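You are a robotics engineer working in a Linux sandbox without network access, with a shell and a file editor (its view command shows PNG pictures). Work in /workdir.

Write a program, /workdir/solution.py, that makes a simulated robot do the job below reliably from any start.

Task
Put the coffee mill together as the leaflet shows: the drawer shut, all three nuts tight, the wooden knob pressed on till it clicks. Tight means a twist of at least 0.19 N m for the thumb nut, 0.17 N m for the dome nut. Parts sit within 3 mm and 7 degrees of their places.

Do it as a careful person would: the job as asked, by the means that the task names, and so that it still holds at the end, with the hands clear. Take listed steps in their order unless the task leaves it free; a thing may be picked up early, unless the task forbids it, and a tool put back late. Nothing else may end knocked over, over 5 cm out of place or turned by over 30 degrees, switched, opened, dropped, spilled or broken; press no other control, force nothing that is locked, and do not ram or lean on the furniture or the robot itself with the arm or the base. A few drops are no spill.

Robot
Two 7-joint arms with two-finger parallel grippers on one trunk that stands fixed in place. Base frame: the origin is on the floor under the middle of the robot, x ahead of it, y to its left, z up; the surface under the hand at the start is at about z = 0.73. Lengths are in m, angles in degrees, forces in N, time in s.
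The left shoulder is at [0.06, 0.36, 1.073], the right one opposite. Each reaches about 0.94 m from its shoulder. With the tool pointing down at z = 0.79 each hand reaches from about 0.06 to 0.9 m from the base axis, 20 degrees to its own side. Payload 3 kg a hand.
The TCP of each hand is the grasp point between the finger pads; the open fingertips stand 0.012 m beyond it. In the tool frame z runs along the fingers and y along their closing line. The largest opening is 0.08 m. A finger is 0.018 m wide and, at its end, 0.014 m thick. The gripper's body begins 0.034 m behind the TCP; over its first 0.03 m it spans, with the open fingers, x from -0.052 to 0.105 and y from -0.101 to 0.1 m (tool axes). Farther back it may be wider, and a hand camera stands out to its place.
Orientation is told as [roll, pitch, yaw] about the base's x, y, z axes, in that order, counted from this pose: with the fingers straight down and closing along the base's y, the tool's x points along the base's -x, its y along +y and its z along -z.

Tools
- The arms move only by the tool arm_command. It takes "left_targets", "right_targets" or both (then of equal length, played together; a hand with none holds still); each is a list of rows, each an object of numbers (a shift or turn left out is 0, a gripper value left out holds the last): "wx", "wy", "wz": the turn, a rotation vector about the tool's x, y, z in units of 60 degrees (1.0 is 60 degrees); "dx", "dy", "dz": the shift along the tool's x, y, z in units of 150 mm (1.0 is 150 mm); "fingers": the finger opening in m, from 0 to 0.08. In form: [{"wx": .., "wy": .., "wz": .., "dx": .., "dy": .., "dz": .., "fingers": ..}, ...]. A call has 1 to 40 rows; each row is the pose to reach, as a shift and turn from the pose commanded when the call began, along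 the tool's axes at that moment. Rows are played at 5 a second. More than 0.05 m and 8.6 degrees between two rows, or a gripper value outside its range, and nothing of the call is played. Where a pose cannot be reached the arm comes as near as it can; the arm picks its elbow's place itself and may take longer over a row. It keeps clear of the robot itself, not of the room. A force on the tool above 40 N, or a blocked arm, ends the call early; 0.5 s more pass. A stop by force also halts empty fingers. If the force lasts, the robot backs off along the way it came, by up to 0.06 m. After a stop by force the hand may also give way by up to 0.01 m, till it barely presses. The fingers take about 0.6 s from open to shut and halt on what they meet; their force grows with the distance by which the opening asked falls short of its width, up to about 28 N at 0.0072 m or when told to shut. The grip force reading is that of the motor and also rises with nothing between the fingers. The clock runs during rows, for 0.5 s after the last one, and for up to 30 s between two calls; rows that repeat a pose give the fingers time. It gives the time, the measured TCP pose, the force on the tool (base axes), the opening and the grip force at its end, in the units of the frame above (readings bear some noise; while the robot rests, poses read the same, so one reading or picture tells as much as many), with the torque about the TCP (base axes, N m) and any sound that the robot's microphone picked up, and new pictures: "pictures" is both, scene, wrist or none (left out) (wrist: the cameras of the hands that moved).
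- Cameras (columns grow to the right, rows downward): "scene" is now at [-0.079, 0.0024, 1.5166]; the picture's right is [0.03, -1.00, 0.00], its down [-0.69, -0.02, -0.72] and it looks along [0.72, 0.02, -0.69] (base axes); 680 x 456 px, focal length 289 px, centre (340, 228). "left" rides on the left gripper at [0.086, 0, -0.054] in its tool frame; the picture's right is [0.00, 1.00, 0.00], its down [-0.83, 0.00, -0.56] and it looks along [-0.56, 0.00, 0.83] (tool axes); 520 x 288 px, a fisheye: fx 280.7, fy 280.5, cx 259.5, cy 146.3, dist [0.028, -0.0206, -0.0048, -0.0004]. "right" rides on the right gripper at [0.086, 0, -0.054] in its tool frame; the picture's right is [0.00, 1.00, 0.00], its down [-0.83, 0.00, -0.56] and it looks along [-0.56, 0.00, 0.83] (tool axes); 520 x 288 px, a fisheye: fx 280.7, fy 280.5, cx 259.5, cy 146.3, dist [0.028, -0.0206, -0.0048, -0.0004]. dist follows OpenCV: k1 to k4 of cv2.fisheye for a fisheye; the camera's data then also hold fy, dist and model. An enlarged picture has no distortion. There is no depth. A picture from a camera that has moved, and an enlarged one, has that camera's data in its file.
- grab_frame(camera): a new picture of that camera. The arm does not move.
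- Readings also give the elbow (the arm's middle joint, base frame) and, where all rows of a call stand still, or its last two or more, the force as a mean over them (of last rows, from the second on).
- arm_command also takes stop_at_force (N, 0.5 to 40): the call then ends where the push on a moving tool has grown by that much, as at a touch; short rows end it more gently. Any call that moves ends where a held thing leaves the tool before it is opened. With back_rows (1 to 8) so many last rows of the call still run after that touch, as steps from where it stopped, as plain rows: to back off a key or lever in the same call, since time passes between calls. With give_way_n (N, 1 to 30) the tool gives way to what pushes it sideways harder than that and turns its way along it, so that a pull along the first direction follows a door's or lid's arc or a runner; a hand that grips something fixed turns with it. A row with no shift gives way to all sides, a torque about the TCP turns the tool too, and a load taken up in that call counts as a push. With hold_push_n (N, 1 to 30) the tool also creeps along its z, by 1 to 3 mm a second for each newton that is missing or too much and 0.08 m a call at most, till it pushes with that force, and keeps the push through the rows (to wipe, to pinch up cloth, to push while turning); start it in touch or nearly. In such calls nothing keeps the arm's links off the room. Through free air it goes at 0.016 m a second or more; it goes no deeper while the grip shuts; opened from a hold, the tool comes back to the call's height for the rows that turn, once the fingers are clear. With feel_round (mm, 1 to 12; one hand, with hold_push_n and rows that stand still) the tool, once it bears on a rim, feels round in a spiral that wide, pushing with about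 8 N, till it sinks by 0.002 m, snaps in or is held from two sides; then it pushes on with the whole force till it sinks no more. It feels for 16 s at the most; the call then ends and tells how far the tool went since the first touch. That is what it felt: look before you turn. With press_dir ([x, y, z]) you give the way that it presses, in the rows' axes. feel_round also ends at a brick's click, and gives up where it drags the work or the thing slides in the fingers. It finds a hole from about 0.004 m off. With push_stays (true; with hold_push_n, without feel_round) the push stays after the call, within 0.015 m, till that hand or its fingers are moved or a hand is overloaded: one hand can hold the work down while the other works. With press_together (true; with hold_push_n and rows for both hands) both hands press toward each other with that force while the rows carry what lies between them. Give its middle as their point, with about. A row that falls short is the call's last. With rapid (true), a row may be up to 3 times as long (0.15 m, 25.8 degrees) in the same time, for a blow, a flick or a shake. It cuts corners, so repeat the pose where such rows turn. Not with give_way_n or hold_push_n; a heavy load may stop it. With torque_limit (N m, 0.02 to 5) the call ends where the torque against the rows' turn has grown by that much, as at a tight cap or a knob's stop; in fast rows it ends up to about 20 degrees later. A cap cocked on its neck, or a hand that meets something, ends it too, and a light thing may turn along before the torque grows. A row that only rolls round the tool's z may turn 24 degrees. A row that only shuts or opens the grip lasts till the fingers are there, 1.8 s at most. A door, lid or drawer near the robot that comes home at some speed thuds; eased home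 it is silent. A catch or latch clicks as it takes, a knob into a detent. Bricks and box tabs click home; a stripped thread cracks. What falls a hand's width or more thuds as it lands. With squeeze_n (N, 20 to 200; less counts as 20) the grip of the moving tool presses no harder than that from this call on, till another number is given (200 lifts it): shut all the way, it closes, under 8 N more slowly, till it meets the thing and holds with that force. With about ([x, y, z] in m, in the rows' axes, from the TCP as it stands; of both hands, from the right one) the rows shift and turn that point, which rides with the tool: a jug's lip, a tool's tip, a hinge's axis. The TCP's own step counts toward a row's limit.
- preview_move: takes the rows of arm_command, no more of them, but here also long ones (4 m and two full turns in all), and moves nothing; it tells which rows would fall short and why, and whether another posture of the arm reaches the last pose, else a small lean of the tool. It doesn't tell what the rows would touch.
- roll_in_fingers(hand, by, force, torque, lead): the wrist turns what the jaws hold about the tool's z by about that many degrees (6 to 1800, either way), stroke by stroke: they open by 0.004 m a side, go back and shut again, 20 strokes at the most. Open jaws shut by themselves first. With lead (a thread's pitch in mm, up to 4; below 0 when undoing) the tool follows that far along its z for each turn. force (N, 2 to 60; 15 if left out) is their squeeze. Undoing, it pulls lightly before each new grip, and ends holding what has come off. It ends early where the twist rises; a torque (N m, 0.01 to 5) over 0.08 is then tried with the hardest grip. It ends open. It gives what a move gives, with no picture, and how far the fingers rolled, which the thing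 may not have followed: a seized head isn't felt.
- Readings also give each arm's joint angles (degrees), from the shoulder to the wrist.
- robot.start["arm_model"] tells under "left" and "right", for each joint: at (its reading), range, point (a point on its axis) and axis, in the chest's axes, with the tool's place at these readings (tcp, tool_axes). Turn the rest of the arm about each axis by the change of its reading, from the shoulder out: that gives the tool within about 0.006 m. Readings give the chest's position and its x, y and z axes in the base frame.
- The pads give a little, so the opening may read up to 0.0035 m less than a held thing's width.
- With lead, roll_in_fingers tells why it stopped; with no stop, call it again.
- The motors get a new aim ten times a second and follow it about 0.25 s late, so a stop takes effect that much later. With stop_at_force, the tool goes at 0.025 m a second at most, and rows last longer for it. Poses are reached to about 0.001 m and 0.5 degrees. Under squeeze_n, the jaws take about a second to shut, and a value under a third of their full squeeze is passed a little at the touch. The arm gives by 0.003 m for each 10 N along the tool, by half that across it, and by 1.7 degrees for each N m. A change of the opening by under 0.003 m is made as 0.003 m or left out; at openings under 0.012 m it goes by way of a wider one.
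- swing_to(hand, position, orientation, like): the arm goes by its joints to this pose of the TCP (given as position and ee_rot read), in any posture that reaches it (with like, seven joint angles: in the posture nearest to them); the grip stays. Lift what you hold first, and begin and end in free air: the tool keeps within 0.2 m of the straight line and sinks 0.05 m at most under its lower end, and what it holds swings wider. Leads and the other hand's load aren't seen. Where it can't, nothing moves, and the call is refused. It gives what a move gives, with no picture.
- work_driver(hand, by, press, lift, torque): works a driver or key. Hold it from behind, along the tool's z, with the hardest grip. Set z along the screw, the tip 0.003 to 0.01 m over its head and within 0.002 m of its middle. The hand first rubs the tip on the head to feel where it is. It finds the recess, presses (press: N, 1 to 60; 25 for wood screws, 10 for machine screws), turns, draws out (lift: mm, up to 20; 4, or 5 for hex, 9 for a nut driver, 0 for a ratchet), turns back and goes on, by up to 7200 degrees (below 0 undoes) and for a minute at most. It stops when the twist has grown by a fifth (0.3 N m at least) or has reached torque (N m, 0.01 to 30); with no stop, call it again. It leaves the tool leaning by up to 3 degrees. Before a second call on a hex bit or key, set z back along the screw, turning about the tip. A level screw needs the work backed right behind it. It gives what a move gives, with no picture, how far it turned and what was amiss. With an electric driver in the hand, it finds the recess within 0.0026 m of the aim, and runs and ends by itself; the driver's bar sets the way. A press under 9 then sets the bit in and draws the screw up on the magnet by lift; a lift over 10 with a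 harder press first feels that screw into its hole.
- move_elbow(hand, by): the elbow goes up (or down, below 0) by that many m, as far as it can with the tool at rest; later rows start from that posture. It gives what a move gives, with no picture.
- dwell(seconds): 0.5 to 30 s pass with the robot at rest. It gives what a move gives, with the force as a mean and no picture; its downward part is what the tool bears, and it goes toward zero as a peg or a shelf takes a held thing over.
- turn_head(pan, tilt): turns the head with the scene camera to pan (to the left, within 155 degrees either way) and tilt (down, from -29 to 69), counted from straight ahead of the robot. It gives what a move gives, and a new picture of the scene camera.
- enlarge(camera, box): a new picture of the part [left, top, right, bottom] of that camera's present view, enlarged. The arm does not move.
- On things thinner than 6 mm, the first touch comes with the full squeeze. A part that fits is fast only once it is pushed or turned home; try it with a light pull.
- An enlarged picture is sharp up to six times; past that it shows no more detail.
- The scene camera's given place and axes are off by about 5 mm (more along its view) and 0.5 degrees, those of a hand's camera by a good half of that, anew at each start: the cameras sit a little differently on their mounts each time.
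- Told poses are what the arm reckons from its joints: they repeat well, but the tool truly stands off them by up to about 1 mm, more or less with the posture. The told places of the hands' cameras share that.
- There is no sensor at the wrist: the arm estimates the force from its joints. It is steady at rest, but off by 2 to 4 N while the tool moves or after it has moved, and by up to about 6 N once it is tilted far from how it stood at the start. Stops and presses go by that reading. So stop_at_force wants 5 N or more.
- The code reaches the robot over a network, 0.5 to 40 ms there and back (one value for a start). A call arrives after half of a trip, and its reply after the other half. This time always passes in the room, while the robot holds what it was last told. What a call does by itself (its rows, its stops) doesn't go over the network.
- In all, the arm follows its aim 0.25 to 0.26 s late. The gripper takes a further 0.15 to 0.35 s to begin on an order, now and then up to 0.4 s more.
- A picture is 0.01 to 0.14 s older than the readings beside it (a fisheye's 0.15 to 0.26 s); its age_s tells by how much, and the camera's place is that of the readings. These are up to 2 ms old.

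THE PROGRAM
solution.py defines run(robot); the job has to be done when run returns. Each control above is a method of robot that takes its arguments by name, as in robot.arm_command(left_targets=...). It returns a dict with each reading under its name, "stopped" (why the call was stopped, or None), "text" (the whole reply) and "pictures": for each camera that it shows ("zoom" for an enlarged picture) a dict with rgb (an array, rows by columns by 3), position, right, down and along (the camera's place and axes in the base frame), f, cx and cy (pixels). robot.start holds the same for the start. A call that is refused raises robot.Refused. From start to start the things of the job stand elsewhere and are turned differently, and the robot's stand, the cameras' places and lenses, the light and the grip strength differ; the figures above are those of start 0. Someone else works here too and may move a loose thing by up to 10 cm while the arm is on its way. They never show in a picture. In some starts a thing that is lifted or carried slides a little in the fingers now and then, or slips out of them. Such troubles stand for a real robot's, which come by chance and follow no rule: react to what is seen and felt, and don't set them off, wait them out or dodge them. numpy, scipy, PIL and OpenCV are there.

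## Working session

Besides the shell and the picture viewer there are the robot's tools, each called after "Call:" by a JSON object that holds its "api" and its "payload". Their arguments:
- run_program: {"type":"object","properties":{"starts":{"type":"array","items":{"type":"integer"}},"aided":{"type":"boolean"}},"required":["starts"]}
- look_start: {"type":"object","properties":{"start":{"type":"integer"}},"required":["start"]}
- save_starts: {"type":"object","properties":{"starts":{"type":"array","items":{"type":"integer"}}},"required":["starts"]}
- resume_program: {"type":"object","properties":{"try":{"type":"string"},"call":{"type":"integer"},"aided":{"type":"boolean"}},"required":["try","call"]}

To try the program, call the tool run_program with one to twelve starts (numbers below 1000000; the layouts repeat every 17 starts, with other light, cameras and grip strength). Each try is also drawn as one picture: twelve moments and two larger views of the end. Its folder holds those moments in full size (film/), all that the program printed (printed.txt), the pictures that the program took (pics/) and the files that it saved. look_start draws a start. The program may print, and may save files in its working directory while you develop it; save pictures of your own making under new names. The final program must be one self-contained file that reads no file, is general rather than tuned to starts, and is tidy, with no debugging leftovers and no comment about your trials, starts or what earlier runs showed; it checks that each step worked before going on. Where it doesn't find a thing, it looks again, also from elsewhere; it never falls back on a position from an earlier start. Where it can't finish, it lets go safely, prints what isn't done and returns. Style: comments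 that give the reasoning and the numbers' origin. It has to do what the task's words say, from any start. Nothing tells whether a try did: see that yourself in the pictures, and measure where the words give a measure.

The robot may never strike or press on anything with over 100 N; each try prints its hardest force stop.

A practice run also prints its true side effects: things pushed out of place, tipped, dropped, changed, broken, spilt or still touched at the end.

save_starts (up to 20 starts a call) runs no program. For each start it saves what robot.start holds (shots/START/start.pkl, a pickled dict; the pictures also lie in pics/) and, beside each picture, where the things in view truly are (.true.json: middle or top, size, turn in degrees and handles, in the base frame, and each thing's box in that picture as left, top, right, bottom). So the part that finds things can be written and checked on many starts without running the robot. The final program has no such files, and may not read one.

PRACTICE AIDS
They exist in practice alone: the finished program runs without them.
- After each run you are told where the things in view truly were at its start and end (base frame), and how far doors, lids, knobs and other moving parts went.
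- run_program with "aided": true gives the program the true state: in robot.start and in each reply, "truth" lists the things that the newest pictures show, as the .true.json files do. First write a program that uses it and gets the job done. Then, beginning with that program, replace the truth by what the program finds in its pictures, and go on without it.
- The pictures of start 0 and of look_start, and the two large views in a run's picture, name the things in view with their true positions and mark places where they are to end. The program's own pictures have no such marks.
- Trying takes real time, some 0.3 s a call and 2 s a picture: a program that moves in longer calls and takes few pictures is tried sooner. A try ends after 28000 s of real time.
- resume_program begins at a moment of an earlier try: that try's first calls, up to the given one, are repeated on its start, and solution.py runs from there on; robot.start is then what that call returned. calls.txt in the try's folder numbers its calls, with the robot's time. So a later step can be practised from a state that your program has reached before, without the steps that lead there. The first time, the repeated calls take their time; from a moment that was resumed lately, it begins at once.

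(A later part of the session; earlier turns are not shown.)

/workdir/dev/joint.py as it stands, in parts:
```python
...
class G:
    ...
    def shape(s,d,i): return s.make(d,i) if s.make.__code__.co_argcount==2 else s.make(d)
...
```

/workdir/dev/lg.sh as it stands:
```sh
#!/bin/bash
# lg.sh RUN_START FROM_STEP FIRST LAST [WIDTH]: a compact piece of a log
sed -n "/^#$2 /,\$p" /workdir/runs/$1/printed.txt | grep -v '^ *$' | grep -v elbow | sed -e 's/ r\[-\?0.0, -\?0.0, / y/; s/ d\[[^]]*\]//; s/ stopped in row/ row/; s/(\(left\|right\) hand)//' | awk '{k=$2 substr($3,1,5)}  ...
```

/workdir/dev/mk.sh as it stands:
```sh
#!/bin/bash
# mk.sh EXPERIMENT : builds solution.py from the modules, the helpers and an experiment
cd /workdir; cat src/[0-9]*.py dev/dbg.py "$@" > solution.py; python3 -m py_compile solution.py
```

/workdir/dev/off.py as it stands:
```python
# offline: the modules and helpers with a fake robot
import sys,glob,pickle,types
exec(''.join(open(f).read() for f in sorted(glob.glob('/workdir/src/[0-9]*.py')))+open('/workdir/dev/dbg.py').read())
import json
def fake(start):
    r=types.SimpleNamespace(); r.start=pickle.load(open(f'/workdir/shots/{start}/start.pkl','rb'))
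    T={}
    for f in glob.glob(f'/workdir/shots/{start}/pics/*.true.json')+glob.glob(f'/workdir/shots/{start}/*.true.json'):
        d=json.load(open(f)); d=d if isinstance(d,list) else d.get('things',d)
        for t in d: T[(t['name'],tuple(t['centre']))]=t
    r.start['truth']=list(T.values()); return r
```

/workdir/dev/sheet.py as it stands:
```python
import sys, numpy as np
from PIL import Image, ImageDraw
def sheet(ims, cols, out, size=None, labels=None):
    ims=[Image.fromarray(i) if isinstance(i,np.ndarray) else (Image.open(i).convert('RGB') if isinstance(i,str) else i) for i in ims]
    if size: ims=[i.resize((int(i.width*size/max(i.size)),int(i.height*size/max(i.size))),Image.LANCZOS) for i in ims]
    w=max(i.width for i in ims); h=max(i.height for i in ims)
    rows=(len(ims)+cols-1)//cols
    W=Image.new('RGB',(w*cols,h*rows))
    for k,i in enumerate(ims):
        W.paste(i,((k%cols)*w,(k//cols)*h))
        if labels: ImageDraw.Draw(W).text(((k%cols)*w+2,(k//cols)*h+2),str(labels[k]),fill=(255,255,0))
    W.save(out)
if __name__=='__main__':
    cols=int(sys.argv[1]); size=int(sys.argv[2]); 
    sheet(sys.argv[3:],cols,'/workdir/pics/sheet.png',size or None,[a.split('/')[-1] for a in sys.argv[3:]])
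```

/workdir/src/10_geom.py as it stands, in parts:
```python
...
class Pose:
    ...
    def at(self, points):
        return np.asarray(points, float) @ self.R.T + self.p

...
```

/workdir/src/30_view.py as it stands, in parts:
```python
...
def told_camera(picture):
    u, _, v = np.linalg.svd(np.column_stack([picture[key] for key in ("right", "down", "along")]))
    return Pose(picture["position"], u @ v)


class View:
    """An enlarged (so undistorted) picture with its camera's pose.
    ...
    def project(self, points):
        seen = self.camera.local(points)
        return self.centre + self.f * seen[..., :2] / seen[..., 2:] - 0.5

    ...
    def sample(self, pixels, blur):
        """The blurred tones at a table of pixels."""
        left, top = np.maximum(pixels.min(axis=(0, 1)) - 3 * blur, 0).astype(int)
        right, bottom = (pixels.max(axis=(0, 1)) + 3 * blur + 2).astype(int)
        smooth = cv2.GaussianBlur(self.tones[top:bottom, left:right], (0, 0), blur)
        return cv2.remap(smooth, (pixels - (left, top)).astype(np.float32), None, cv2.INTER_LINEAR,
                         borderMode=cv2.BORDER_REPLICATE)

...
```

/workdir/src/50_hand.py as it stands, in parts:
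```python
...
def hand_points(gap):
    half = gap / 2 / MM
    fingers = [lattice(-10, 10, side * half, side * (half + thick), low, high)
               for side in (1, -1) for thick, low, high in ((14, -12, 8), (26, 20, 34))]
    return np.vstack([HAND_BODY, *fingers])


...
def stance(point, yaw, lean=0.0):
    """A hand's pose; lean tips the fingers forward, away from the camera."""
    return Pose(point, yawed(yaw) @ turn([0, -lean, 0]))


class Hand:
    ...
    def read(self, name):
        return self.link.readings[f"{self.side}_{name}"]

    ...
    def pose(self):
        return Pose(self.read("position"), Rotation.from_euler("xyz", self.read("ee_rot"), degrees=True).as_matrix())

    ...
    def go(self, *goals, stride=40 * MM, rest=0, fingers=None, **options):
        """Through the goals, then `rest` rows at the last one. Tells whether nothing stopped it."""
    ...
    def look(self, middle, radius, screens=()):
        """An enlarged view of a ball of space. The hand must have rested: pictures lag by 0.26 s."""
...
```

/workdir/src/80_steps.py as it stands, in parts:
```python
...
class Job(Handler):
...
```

View /workdir/runs/038_start12/film.png

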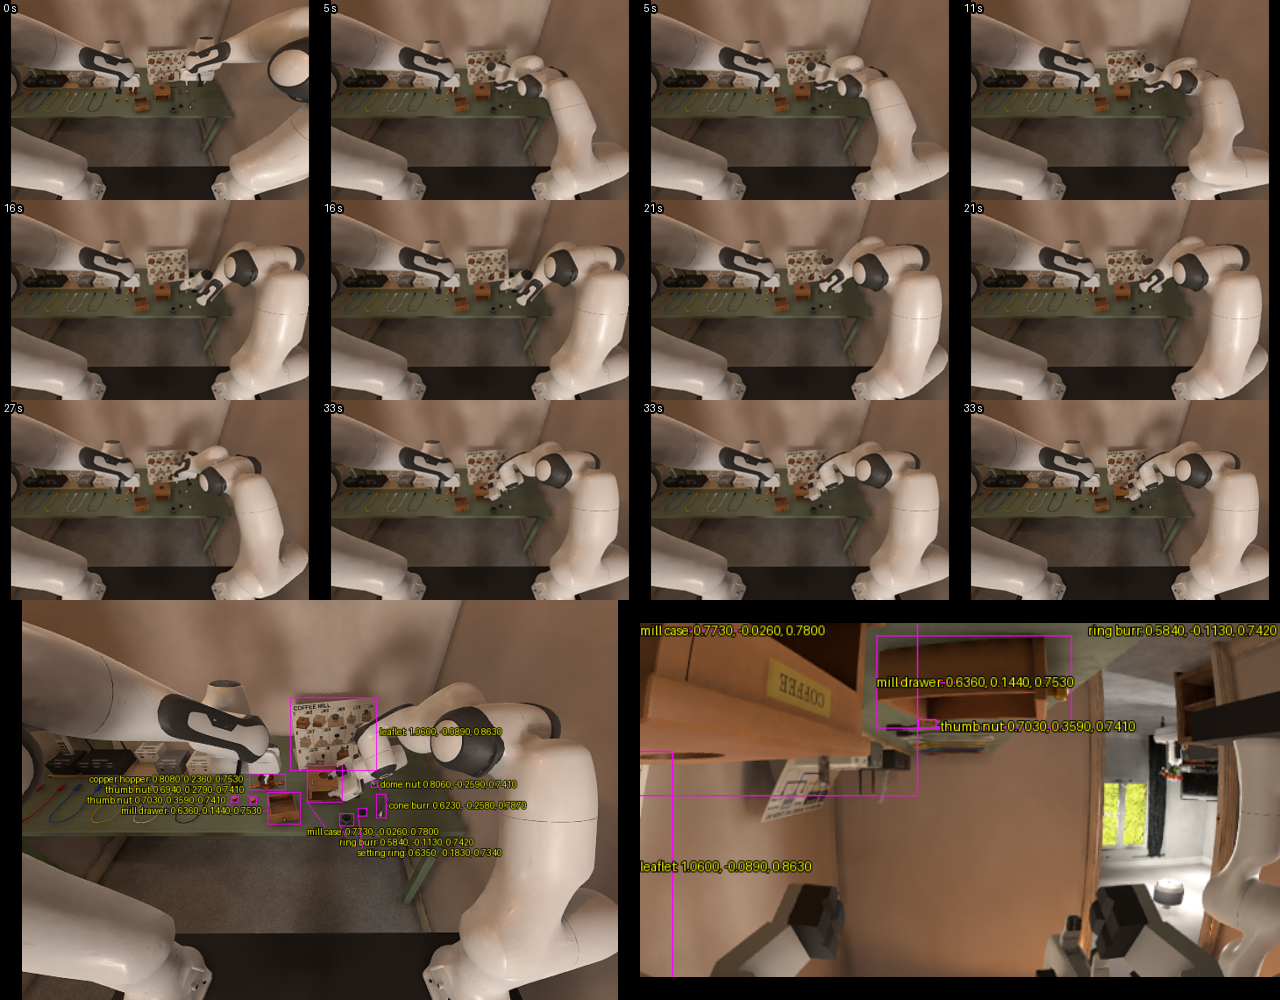

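```bash
cd /workdir; cat > dev/x18.py <<'E'
def run(robot):
    J=Job(robot); h=J.right; l=J.left
    l.go(stance([0.6,0.16,0.95],-90,45),rest=2)
    for yaw in (0,90,180):
        h.go(stance([0.6,-0.2,0.92],yaw),rest=5)
        v=l.look(h.pose.at([0,0,0.11]),0.16)
        im=(255*(v.rgb/255.)**0.7).astype(np.uint8).copy()
        for p in v.project(h.pose.at(hand_points(0.08))): cv2.circle(im,tuple(np.round(p).astype(int)),1,(255,0,0),-1)
        for y in (-0.1,0.1):
            cv2.putText(im,'+y' if y>0 else '-y',tuple(np.round(v.project(h.pose.at([0,y,0.02]))).astype(int)),0,0.6,(0,255,0),2)
        cv2.imwrite(f'h{yaw:03d}.jpg',im[::-1,::-1,::-1])
E
dev/mk.sh dev/x18.py
```

```text
(no output)
```

Call:
{"api": "run_program", "payload": {"starts": [0], "aided": true}}

```text
start 0: the program ran to its end; ended at 13 s after 7 calls; force stops 0; side effects: none; picture: runs/039_start0/film.png
truly, at the start (base frame, m): mill case middle [0.783, -0.041, 0.78], turned -117.0 degrees; mill drawer middle [0.632, 0.194, 0.753], turned -83.0 degrees; ring burr middle [0.616, -0.068, 0.742], turned -84.0 degrees; cone burr middle [0.604, -0.199, 0.787], turned -89.0 degrees; copper hopper middle [0.818, 0.169, 0.753], turned -71.0 degrees; brass bush middle [0.634, -0.135, 0.736], turned -117.0 degrees; setting ring middle [0.693, -0.293, 0.734], turned -83.0 degrees; steel collar middle [0.605, -0.297, 0.735], turned -72.0 degrees; crank middle [0.747, -0.256, 0.743], turned -93.0 degrees; thumb nut middle [0.596, 0.309, 0.741], turned -80.0 degrees; thumb nut middle [0.763, 0.297, 0.741], turned -89.0 degrees; dome nut middle [0.779, -0.36, 0.741], turned -83.0 degrees; wooden knob middle [0.927, -0.17, 0.75], turned -80.0 degrees
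truly, at the end (base frame, m): mill case middle [0.783, -0.041, 0.78], turned -117.0 degrees; mill drawer middle [0.632, 0.194, 0.753], turned -83.0 degrees; ring burr middle [0.616, -0.068, 0.742], turned -84.0 degrees; cone burr middle [0.604, -0.199, 0.787], turned -89.0 degrees; copper hopper middle [0.818, 0.169, 0.753], turned -71.0 degrees; brass bush middle [0.634, -0.135, 0.736], turned -117.0 degrees; setting ring middle [0.693, -0.293, 0.734], turned -83.0 degrees; steel collar middle [0.605, -0.297, 0.735], turned -72.0 degrees; crank middle [0.747, -0.256, 0.743], turned -93.0 degrees; thumb nut middle [0.596, 0.309, 0.741], turned -80.0 degrees; thumb nut middle [0.763, 0.297, 0.741], turned -89.0 degrees; dome nut middle [0.779, -0.36, 0.741], turned -83.0 degrees; wooden knob middle [0.927, -0.17, 0.75], turned -80.0 degrees; black plug middle [0.778, 0.486, 0.736], turned -90.0 degrees; black lead middle [0.656, 0.534, 0.732]
```

```bash
cd /workdir; python3 dev/sheet.py 3 520 runs/039_start0/h*.jpg
```

```text
(no output)
```

View /workdir/pics/sheet.png

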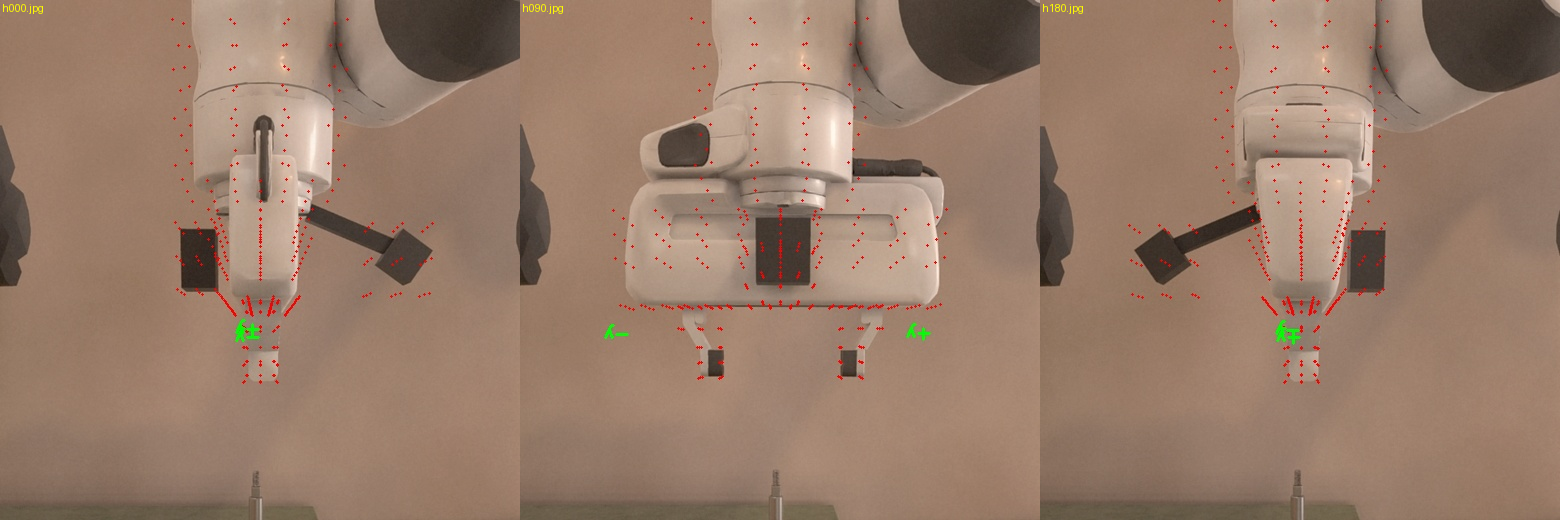

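```bash
cd /workdir; dev/lg.sh 033_start0 4 1 32 230; echo; dev/lg.sh 033_start0 8 1 30 150 | grep -E 'case|roll'
```

```text
#4 fitting the ring burr
  fit[23] case (652.09,89.86,729.83 y-0.17]) sup[0.86, 0.91]
  take ring burr right t264 (615.15,-66.78,759.50 y57.84])
  fit[25] ring (615.57,-67.72,730.28 y-0.0]) sup[0.96, 0.96]
  fit[27] ring (616.05,-67.56,730.29 y-0.0]) sup[0.89]
  taken gap 0.053 27.9
  STOP r t282 (619.20,-52.70,802.00 r[0.2, 0.2, 55.3]) F[-0.3, -2.3, 1.2] T[0.35, -0.09, -0.07] gap 0.016 0.1 row 1 : the held thing left the tool; the commanded pose is now the measured one
  MISS r t282 (619.20,-52.70,802.00 r[0.2, 0.2, 55.3]) err [-32.97, -142.61, -60.16] [0.01, 0.14, 25.3] F[-0.3, -2.3, 1.2] T[0.35, -0.09, -0.07] gap 0.016 0.1 row 1 : the held thing left the tool; the commanded pose is now the mea
   joints [20.4, 38.3, 8.7, 106.1, -9.0, 36.5, -20.8] clock: 282.4 left_position: [0.4797, 0.3299, 1.0002] left_ee_rot: [0.0, 0.0, -0.3] left_contact_force: [-0.2, 0.4, -2.2] left_ft_torque: [-0.03, 0.28, 0.04] left_finger_gap: 0.
a hand did not get where it was sent; trying again
  RECOVER t282 call 155
the ring burr was not where it should be; trying again
  RECOVER t286 call 159
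   T ring burr [0.616, -0.068, 0.742] yaw 8.0 tilt 0 [0.73, 0.754]
  survey t312 []
  fit[34] case (652.02,90.11,729.90 y-0.19]) sup[0.86, 0.82]
  take ring burr right t327 (615.22,-67.49,759.50 y57.78])
  fit[36] ring (615.72,-68.25,730.10 y0.0]) sup[0.95, 0.97]
  taken gap 0.0527 27.9
  STOP r t347 (615.70,-68.00,802.50 r[-0.2, 0.0, 58.0]) F[0.2, 1.2, 1.0] T[0.07, 0.13, 0.13] gap 0.035 0.0 row 1 : the held thing left the tool; the commanded pose is now the measured one
  MISS r t347 (615.70,-68.00,802.50 r[-0.2, 0.0, 58.0]) err [-36.3, -158.1, -59.7] [0.07, -0.22, 28.0] F[0.2, 1.2, 1.0] T[0.07, 0.13, 0.13] gap 0.035 0.0 row 1 : the held thing left the tool; the commanded pose is now the measured
   joints [9.1, 38.4, 19.0, 108.5, -20.2, 36.4, -17.2] clock: 347.3 left_position: [0.4794, 0.3299, 0.9999] left_ee_rot: [0.2, 0.0, -0.5] left_contact_force: [-0.6, -0.2, -1.2] left_ft_torque: [-0.1, 0.12, 0.06] left_finger_gap: 0
a hand met something on its way up; trying again
  RECOVER t347 call 207
the ring burr was not where it should be; trying again
  RECOVER t351 call 211
   T ring burr [0.614, -0.067, 0.742] yaw 12.0 tilt 0 [0.73, 0.754]
  survey t377 []
  fit[45] case (652.09,89.97,729.94 y-0.16]) sup[0.79, 0.84]
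  take ring burr right t391 (613.87,-65.66,759.50 y42.99])
  fit[47] ring (614.41,-66.48,730.26 y0.0]) sup[0.94, 0.98]
  taken gap 0.0536 27.8

  fit[92] case (650.40,89.36,729.53 y-6.77]) sup[0.9, 0.87]
  fit[97] case (650.36,89.32,729.84 y-6.79]) sup[0.97]
  fit[99] case (650.40,89.40,729.77 y-7.09]) sup[0.98, 0.98]
  roll 80.0 None
  fit[108] case (650.60,90.80,729.90 y-7.3]) sup[0.89]
  roll 80.0 None
  fit[109] case (650.41,90.23,729.85 y-7.5]) sup[0.87]
  roll 80.0 None
  fit[110] case (650.44,90.14,729.77 y-7.49]) sup[0.88]
  roll 60.0 the twist at the wrist rose to the torque asked for
  fit[111] case (650.45,89.89,729.90 y-7.62]) sup[0.89]
   T mill case [0.65, 0.09, 0.78] yaw -8.0 tilt 0 [0.73, 0.831]
```

```bash
cd /workdir; grep -n "STOP" runs/033_start0/printed.txt | cut -c1-215 | sed -n '1,30p' | grep -v "changed by as much"; grep -c STOP runs/033_start0/printed.txt; dev/lg.sh 033_start0 6 1 40 170 | grep -E '^#|case|STOP|lowered|roll'
```

```text
55:  STOP r t282 (619.20,-52.70,802.00 r[0.2, 0.2, 55.3]) F[-0.3, -2.3, 1.2] T[0.35, -0.09, -0.07] gap 0.016 0.1 stopped in row 1 (right hand): the held thing left the tool; the commanded pose is now the measured on
73:  STOP r t347 (615.70,-68.00,802.50 r[-0.2, 0.0, 58.0]) F[0.2, 1.2, 1.0] T[0.07, 0.13, 0.13] gap 0.035 0.0 stopped in row 1 (right hand): the held thing left the tool; the commanded pose is now the measured one
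96:  STOP r t441 (651.90,88.40,828.30 r[-0.1, -0.3, 29.2]) F[-0.6, 0.1, 1.4] T[0.26, 0.05, 0.2] gap 0.0534 27.1 stopped in row 2 (right hand): the force on the tool passed its limit at 62 N (the readings are from af
224:  STOP r t1048 (648.70,95.00,876.40 r[0.3, -0.6, 31.6]) F[-1.3, 4.0, 4.5] T[0.32, 0.03, 0.15] gap 0.0207 27.7 
10
#6 fitting the hopper
  fit[61] case (651.28,89.94,729.55 y-6.3]) sup[0.85, 0.78, 0.97]
  fit[66] case (651.07,90.06,729.38 y-6.19]) sup[0.98]
  STOP l t548 (651.30,89.80,873.10 r[-0.1, 35.9, 37.4]) F[-0.5, -0.8, -3.3] T[0.11, 0.16, -0.16] gap 0.0282 27.9 row 5 : the force on the tool changed by as much as was a
  lowered hopper: -0.25 above, F [-0.9, -1.2, 1.1]
   T mill case [0.651, 0.089, 0.78] yaw -7.0 tilt 0 [0.73, 0.831]
#7 tightening the near thumb nut
  fit[69] case (651.94,89.69,729.57 y-6.37]) sup[0.63, 0.86]
  fit[70] case (652.35,89.63,729.94 y-6.42]) sup[0.81, 0.65]
  fit[74] case (651.95,89.77,729.87 y-6.39]) sup[0.75]
  STOP l t601 (607.00,145.00,849.00 r[0.1, -0.2, -6.0]) F[0.2, -1.0, -1.7] T[0.1, 0.18, -0.07] gap 0.0236 28.5 row 3 : the force on the tool changed by as much as was ask
  lowered thumb nut: 0.20 above, F [0.2, -1.0, -1.7]
  fit[76] case (651.70,89.79,729.39 y-6.38]) sup[0.66, 0.95]
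  fit[77] case (652.08,89.69,729.91 y-6.44]) sup[0.74, 0.64]
  roll 80.0 None
  fit[84] case (651.22,89.47,729.97 y-6.61]) sup[0.97]
  roll 80.0 None
  fit[85] case (651.36,89.25,729.79 y-6.61]) sup[0.96]
  roll 80.0 None
  fit[86] case (651.26,89.57,729.76 y-6.59]) sup[0.97]
  roll 80.0 None
  fit[87] case (651.12,89.66,729.96 y-6.69]) sup[0.96]
  roll 80.0 None
  fit[88] case (651.09,89.24,729.57 y-6.87]) sup[0.86]
  roll 18.0 the twist at the wrist rose to the torque asked for
  fit[89] case (651.76,90.38,729.46 y-6.62]) sup[0.73]
```

```bash
cd /workdir; sed -n '86,112p' runs/033_start0/printed.txt | cut -c1-260; grep -n -B1 -A6 "441\.\|440\.\|439\." runs/033_start0/calls.txt | head -20
```

```text
  fit[47] ring (614.41,-66.48,730.26 r[0.0, 0.0, 0.0]) d[0.54, -0.82, 0.26] sup[0.94, 0.98]
  fit[48] ring (614.41,-66.48,730.25 r[0.0, 0.0, 0.0]) d[0.54, -0.82, 0.25] sup[0.94, 0.98]
  elbow right [0.31, -0.31, 1.27] -> [0.3, -0.29, 1.28] 1.4s
  fit[49] ring (614.61,-66.57,730.26 r[0.0, 0.0, 0.0]) d[0.2, -0.09, 0.0] sup[0.92]
  taken gap 0.0536 27.8
  fit[50] case (651.98,90.01,730.00 r[0.0, 0.0, -0.15]) d[-0.12, 0.04, 0.06] sup[0.95]
  load[51] ring burr (-0.04,-0.10,-29.44 r[-0.15, -0.14, -42.8]) seen d [-0.13, -0.04, -0.97] [0.25, 0.33, -0.0] [0.91, 0.93, 0.86] across 1.13  gap 0.0534
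  STOP r t425 (653.10,90.00,830.10 r[0.3, 0.1, 30.0]) F[0.3, -1.7, 3.1] T[0.1, 0.14, 0.23] gap 0.0534 27.0 stopped in row 7 (right hand): the force on the tool changed by as much as was asked; the commanded pose now lies on the row's lin
  lowered ring burr: 1.61 above, F [2.6, -2.0, 7.1]
  KEY t441.1 call 272 the right tool went since the first touch [-0.0002, -0.0013, -0.0016]
  STOP r t441 (651.90,88.40,828.30 r[-0.1, -0.3, 29.2]) F[-0.6, 0.1, 1.4] T[0.26, 0.05, 0.2] gap 0.0534 27.1 stopped in row 2 (right hand): the force on the tool passed its limit at 62 N (the readings are from after the stop); the commande
  fit[52] ring (651.57,88.62,799.13 r[0.0, 0.0, -12.8]) d[-0.53, -1.36, 0.19] sup[0.98]
   T ring burr [0.652, 0.089, 0.811] yaw -7.0 tilt 0 [0.799, 0.823]
   T mill case [0.651, 0.089, 0.78] yaw -7.0 tilt 0 [0.73, 0.831]
== state 4 call 276 t 445.4 cpu 61
#5 fitting the cone burr
  fit[53] case (649.07,92.81,729.96 r[0.0, 0.0, -2.35]) d[0.97, -0.17, 0.02] sup[0.25, 0.35]
  fit[54] case (651.26,89.47,729.74 r[0.0, 0.0, -6.35]) d[-0.84, -0.51, -0.2] sup[0.85, 0.93]
  take cone burr right t453 (604.16,-198.78,818.00 r[0.0, 0.0, 31.5])
  fit[55] cone (603.98,-198.96,730.18 r[0.0, 0.0, 0.0]) d[-0.18, -0.19, 0.18] sup[0.77, 0.8]
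  fit[56] cone (603.98,-198.96,730.18 r[0.0, 0.0, 0.0]) d[-0.18, -0.19, 0.18] sup[0.77, 0.8]
  fit[57] cone (604.62,-198.78,729.88 r[0.0, 0.0, 0.0]) d[0.63, 0.18, -0.3] sup[0.77]
  taken gap 0.01 27.7
  fit[58] case (651.32,89.42,729.93 r[0.0, 0.0, -6.4]) d[0.06, -0.04, 0.19] sup[0.95]
  load[59] cone burr (0.30,0.00,-89.02 r[0.1, -0.17, -31.5]) seen d [0.41, -0.02, 0.3] [0.12, 0.0, -0.0] [0.91, 0.73, 0.76] across 0.59  gap 0.01
  lowered cone burr: 0.14 above, F [-0.6, 1.5, 2.1]
  fit[60] cone (651.69,89.05,793.06 r[0.0, 0.0, -1.5]) d[0.43, -0.42, 0.33] sup[0.9]
271-271 425.9 s arm_command
272:272 441.1 s arm_command
273:273 441.8 s arm_command
274-274 443.5 s arm_command
275-275 445.4 s arm_command
276-276 445.4 s enlarge
277-277 446.3 s arm_command
278-278 450.4 s arm_command
279-279 450.4 s enlarge
```

```bash
cd /workdir; cat > dev/e6.py <<'E'
exec(open('/workdir/dev/off.py').read())
for s in range(17):
    r=fake(s); p=r.start['pictures']['scene']; v=View(p,told_camera(p)); out=[]
    for y in (-0.3,-0.15,0.0,0.15,0.3):
        xs=np.arange(0.46,0.60,0.001); px=v.project(np.array([[[x,y+d,0.73] for x in xs] for d in (-.01,0,.01)]))
        t=v.sample(px,0.7).mean(axis=0); g=np.linalg.norm(t[4:]-t[:-4],axis=1); out.append(round(xs[2+g.argmax()],3))
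    print(s,[float(o) for o in out])
E
OMP_NUM_THREADS=1 python3 dev/e6.py
```

```text
0 [0.51, 0.531, 0.51, 0.584, 0.589]
1 [0.522, 0.524, 0.542, 0.597, 0.543]
2 [0.508, 0.507, 0.506, 0.507, 0.524]
3 [0.504, 0.504, 0.504, 0.508, 0.526]
4 [0.523, 0.597, 0.521, 0.542, 0.54]
5 [0.518, 0.517, 0.52, 0.595, 0.538]
6 [0.516, 0.515, 0.514, 0.514, 0.513]
7 [0.524, 0.526, 0.526, 0.525, 0.524]
8 [0.516, 0.535, 0.536, 0.533, 0.534]
9 [0.536, 0.534, 0.532, 0.53, 0.528]
10 [0.518, 0.596, 0.516, 0.584, 0.534]
11 [0.52, 0.522, 0.524, 0.595, 0.525]
12 [0.518, 0.54, 0.519, 0.59, 0.537]
13 [0.513, 0.516, 0.516, 0.516, 0.516]
14 [0.531, 0.529, 0.53, 0.528, 0.529]
15 [0.523, 0.522, 0.52, 0.518, 0.537]
16 [0.518, 0.518, 0.517, 0.517, 0.534]
```

```bash
cd /workdir; python3 - <<'E'
import cv2,glob,numpy as np
for f in sorted(glob.glob('runs/03[03]_start*/v00[13]_plan.jpg')):
    im=cv2.GaussianBlur(np.log(cv2.imread(f).astype(np.float32)+12),(0,0),2); H,W=im.shape[:2]
    out=[]
    for c in (300,600,900):
        s=np.median(im[H-110:,c:c+200],axis=1); g=np.linalg.norm(s[4:]-s[:-4],axis=1); k=g.argmax()+2
        out.append((round(0.51+(110-k)*0.0005,4),round(float(g.max()),2)))
    print(f[5:22],[(float(a),b) for a,b in out])
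E
```

```text
030_start0/v001_p [(0.5315, 0.3), (0.531, 0.4), (0.5285, 0.46)]
030_start0/v003_p [(0.536, 0.08), (0.5375, 0.49), (0.5365, 0.31)]
030_start1/v001_p [(0.564, 0.09), (0.533, 0.18), (0.5315, 0.34)]
030_start1/v003_p [(0.5345, 0.26), (0.5355, 0.23), (0.5355, 0.17)]
030_start12/v001_ [(0.529, 0.18), (0.5285, 0.35), (0.526, 0.35)]
030_start12/v003_ [(0.5325, 0.16), (0.5335, 0.35), (0.5325, 0.23)]
030_start15/v001_ [(0.534, 0.23), (0.5335, 0.31), (0.5305, 0.46)]
030_start15/v003_ [(0.526, 0.16), (0.5285, 0.35), (0.5275, 0.29)]
033_start0/v001_p [(0.5315, 0.33), (0.531, 0.41), (0.5285, 0.43)]
033_start0/v003_p [(0.536, 0.09), (0.5375, 0.46), (0.537, 0.33)]
033_start1/v001_p [(0.564, 0.09), (0.533, 0.18), (0.5315, 0.34)]
033_start1/v003_p [(0.5345, 0.25), (0.5355, 0.24), (0.535, 0.16)]
033_start12/v001_ [(0.529, 0.18), (0.5285, 0.35), (0.526, 0.35)]
033_start12/v003_ [(0.533, 0.13), (0.5335, 0.34), (0.5325, 0.23)]
033_start2/v001_p [(0.529, 0.5), (0.5285, 0.13), (0.5285, 0.28)]
033_start2/v003_p [(0.537, 0.18), (0.537, 0.12), (0.535, 0.17)]
033_start3/v001_p [(0.535, 0.14), (0.5365, 0.2), (0.535, 0.33)]
033_start3/v003_p [(0.53, 0.27), (0.5315, 0.14), (0.5295, 0.19)]
033_start4/v001_p [(0.5295, 0.14), (0.528, 0.48), (0.5275, 0.46)]
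033_start4/v003_p [(0.536, 0.16), (0.5365, 0.25), (0.534, 0.74)]
```

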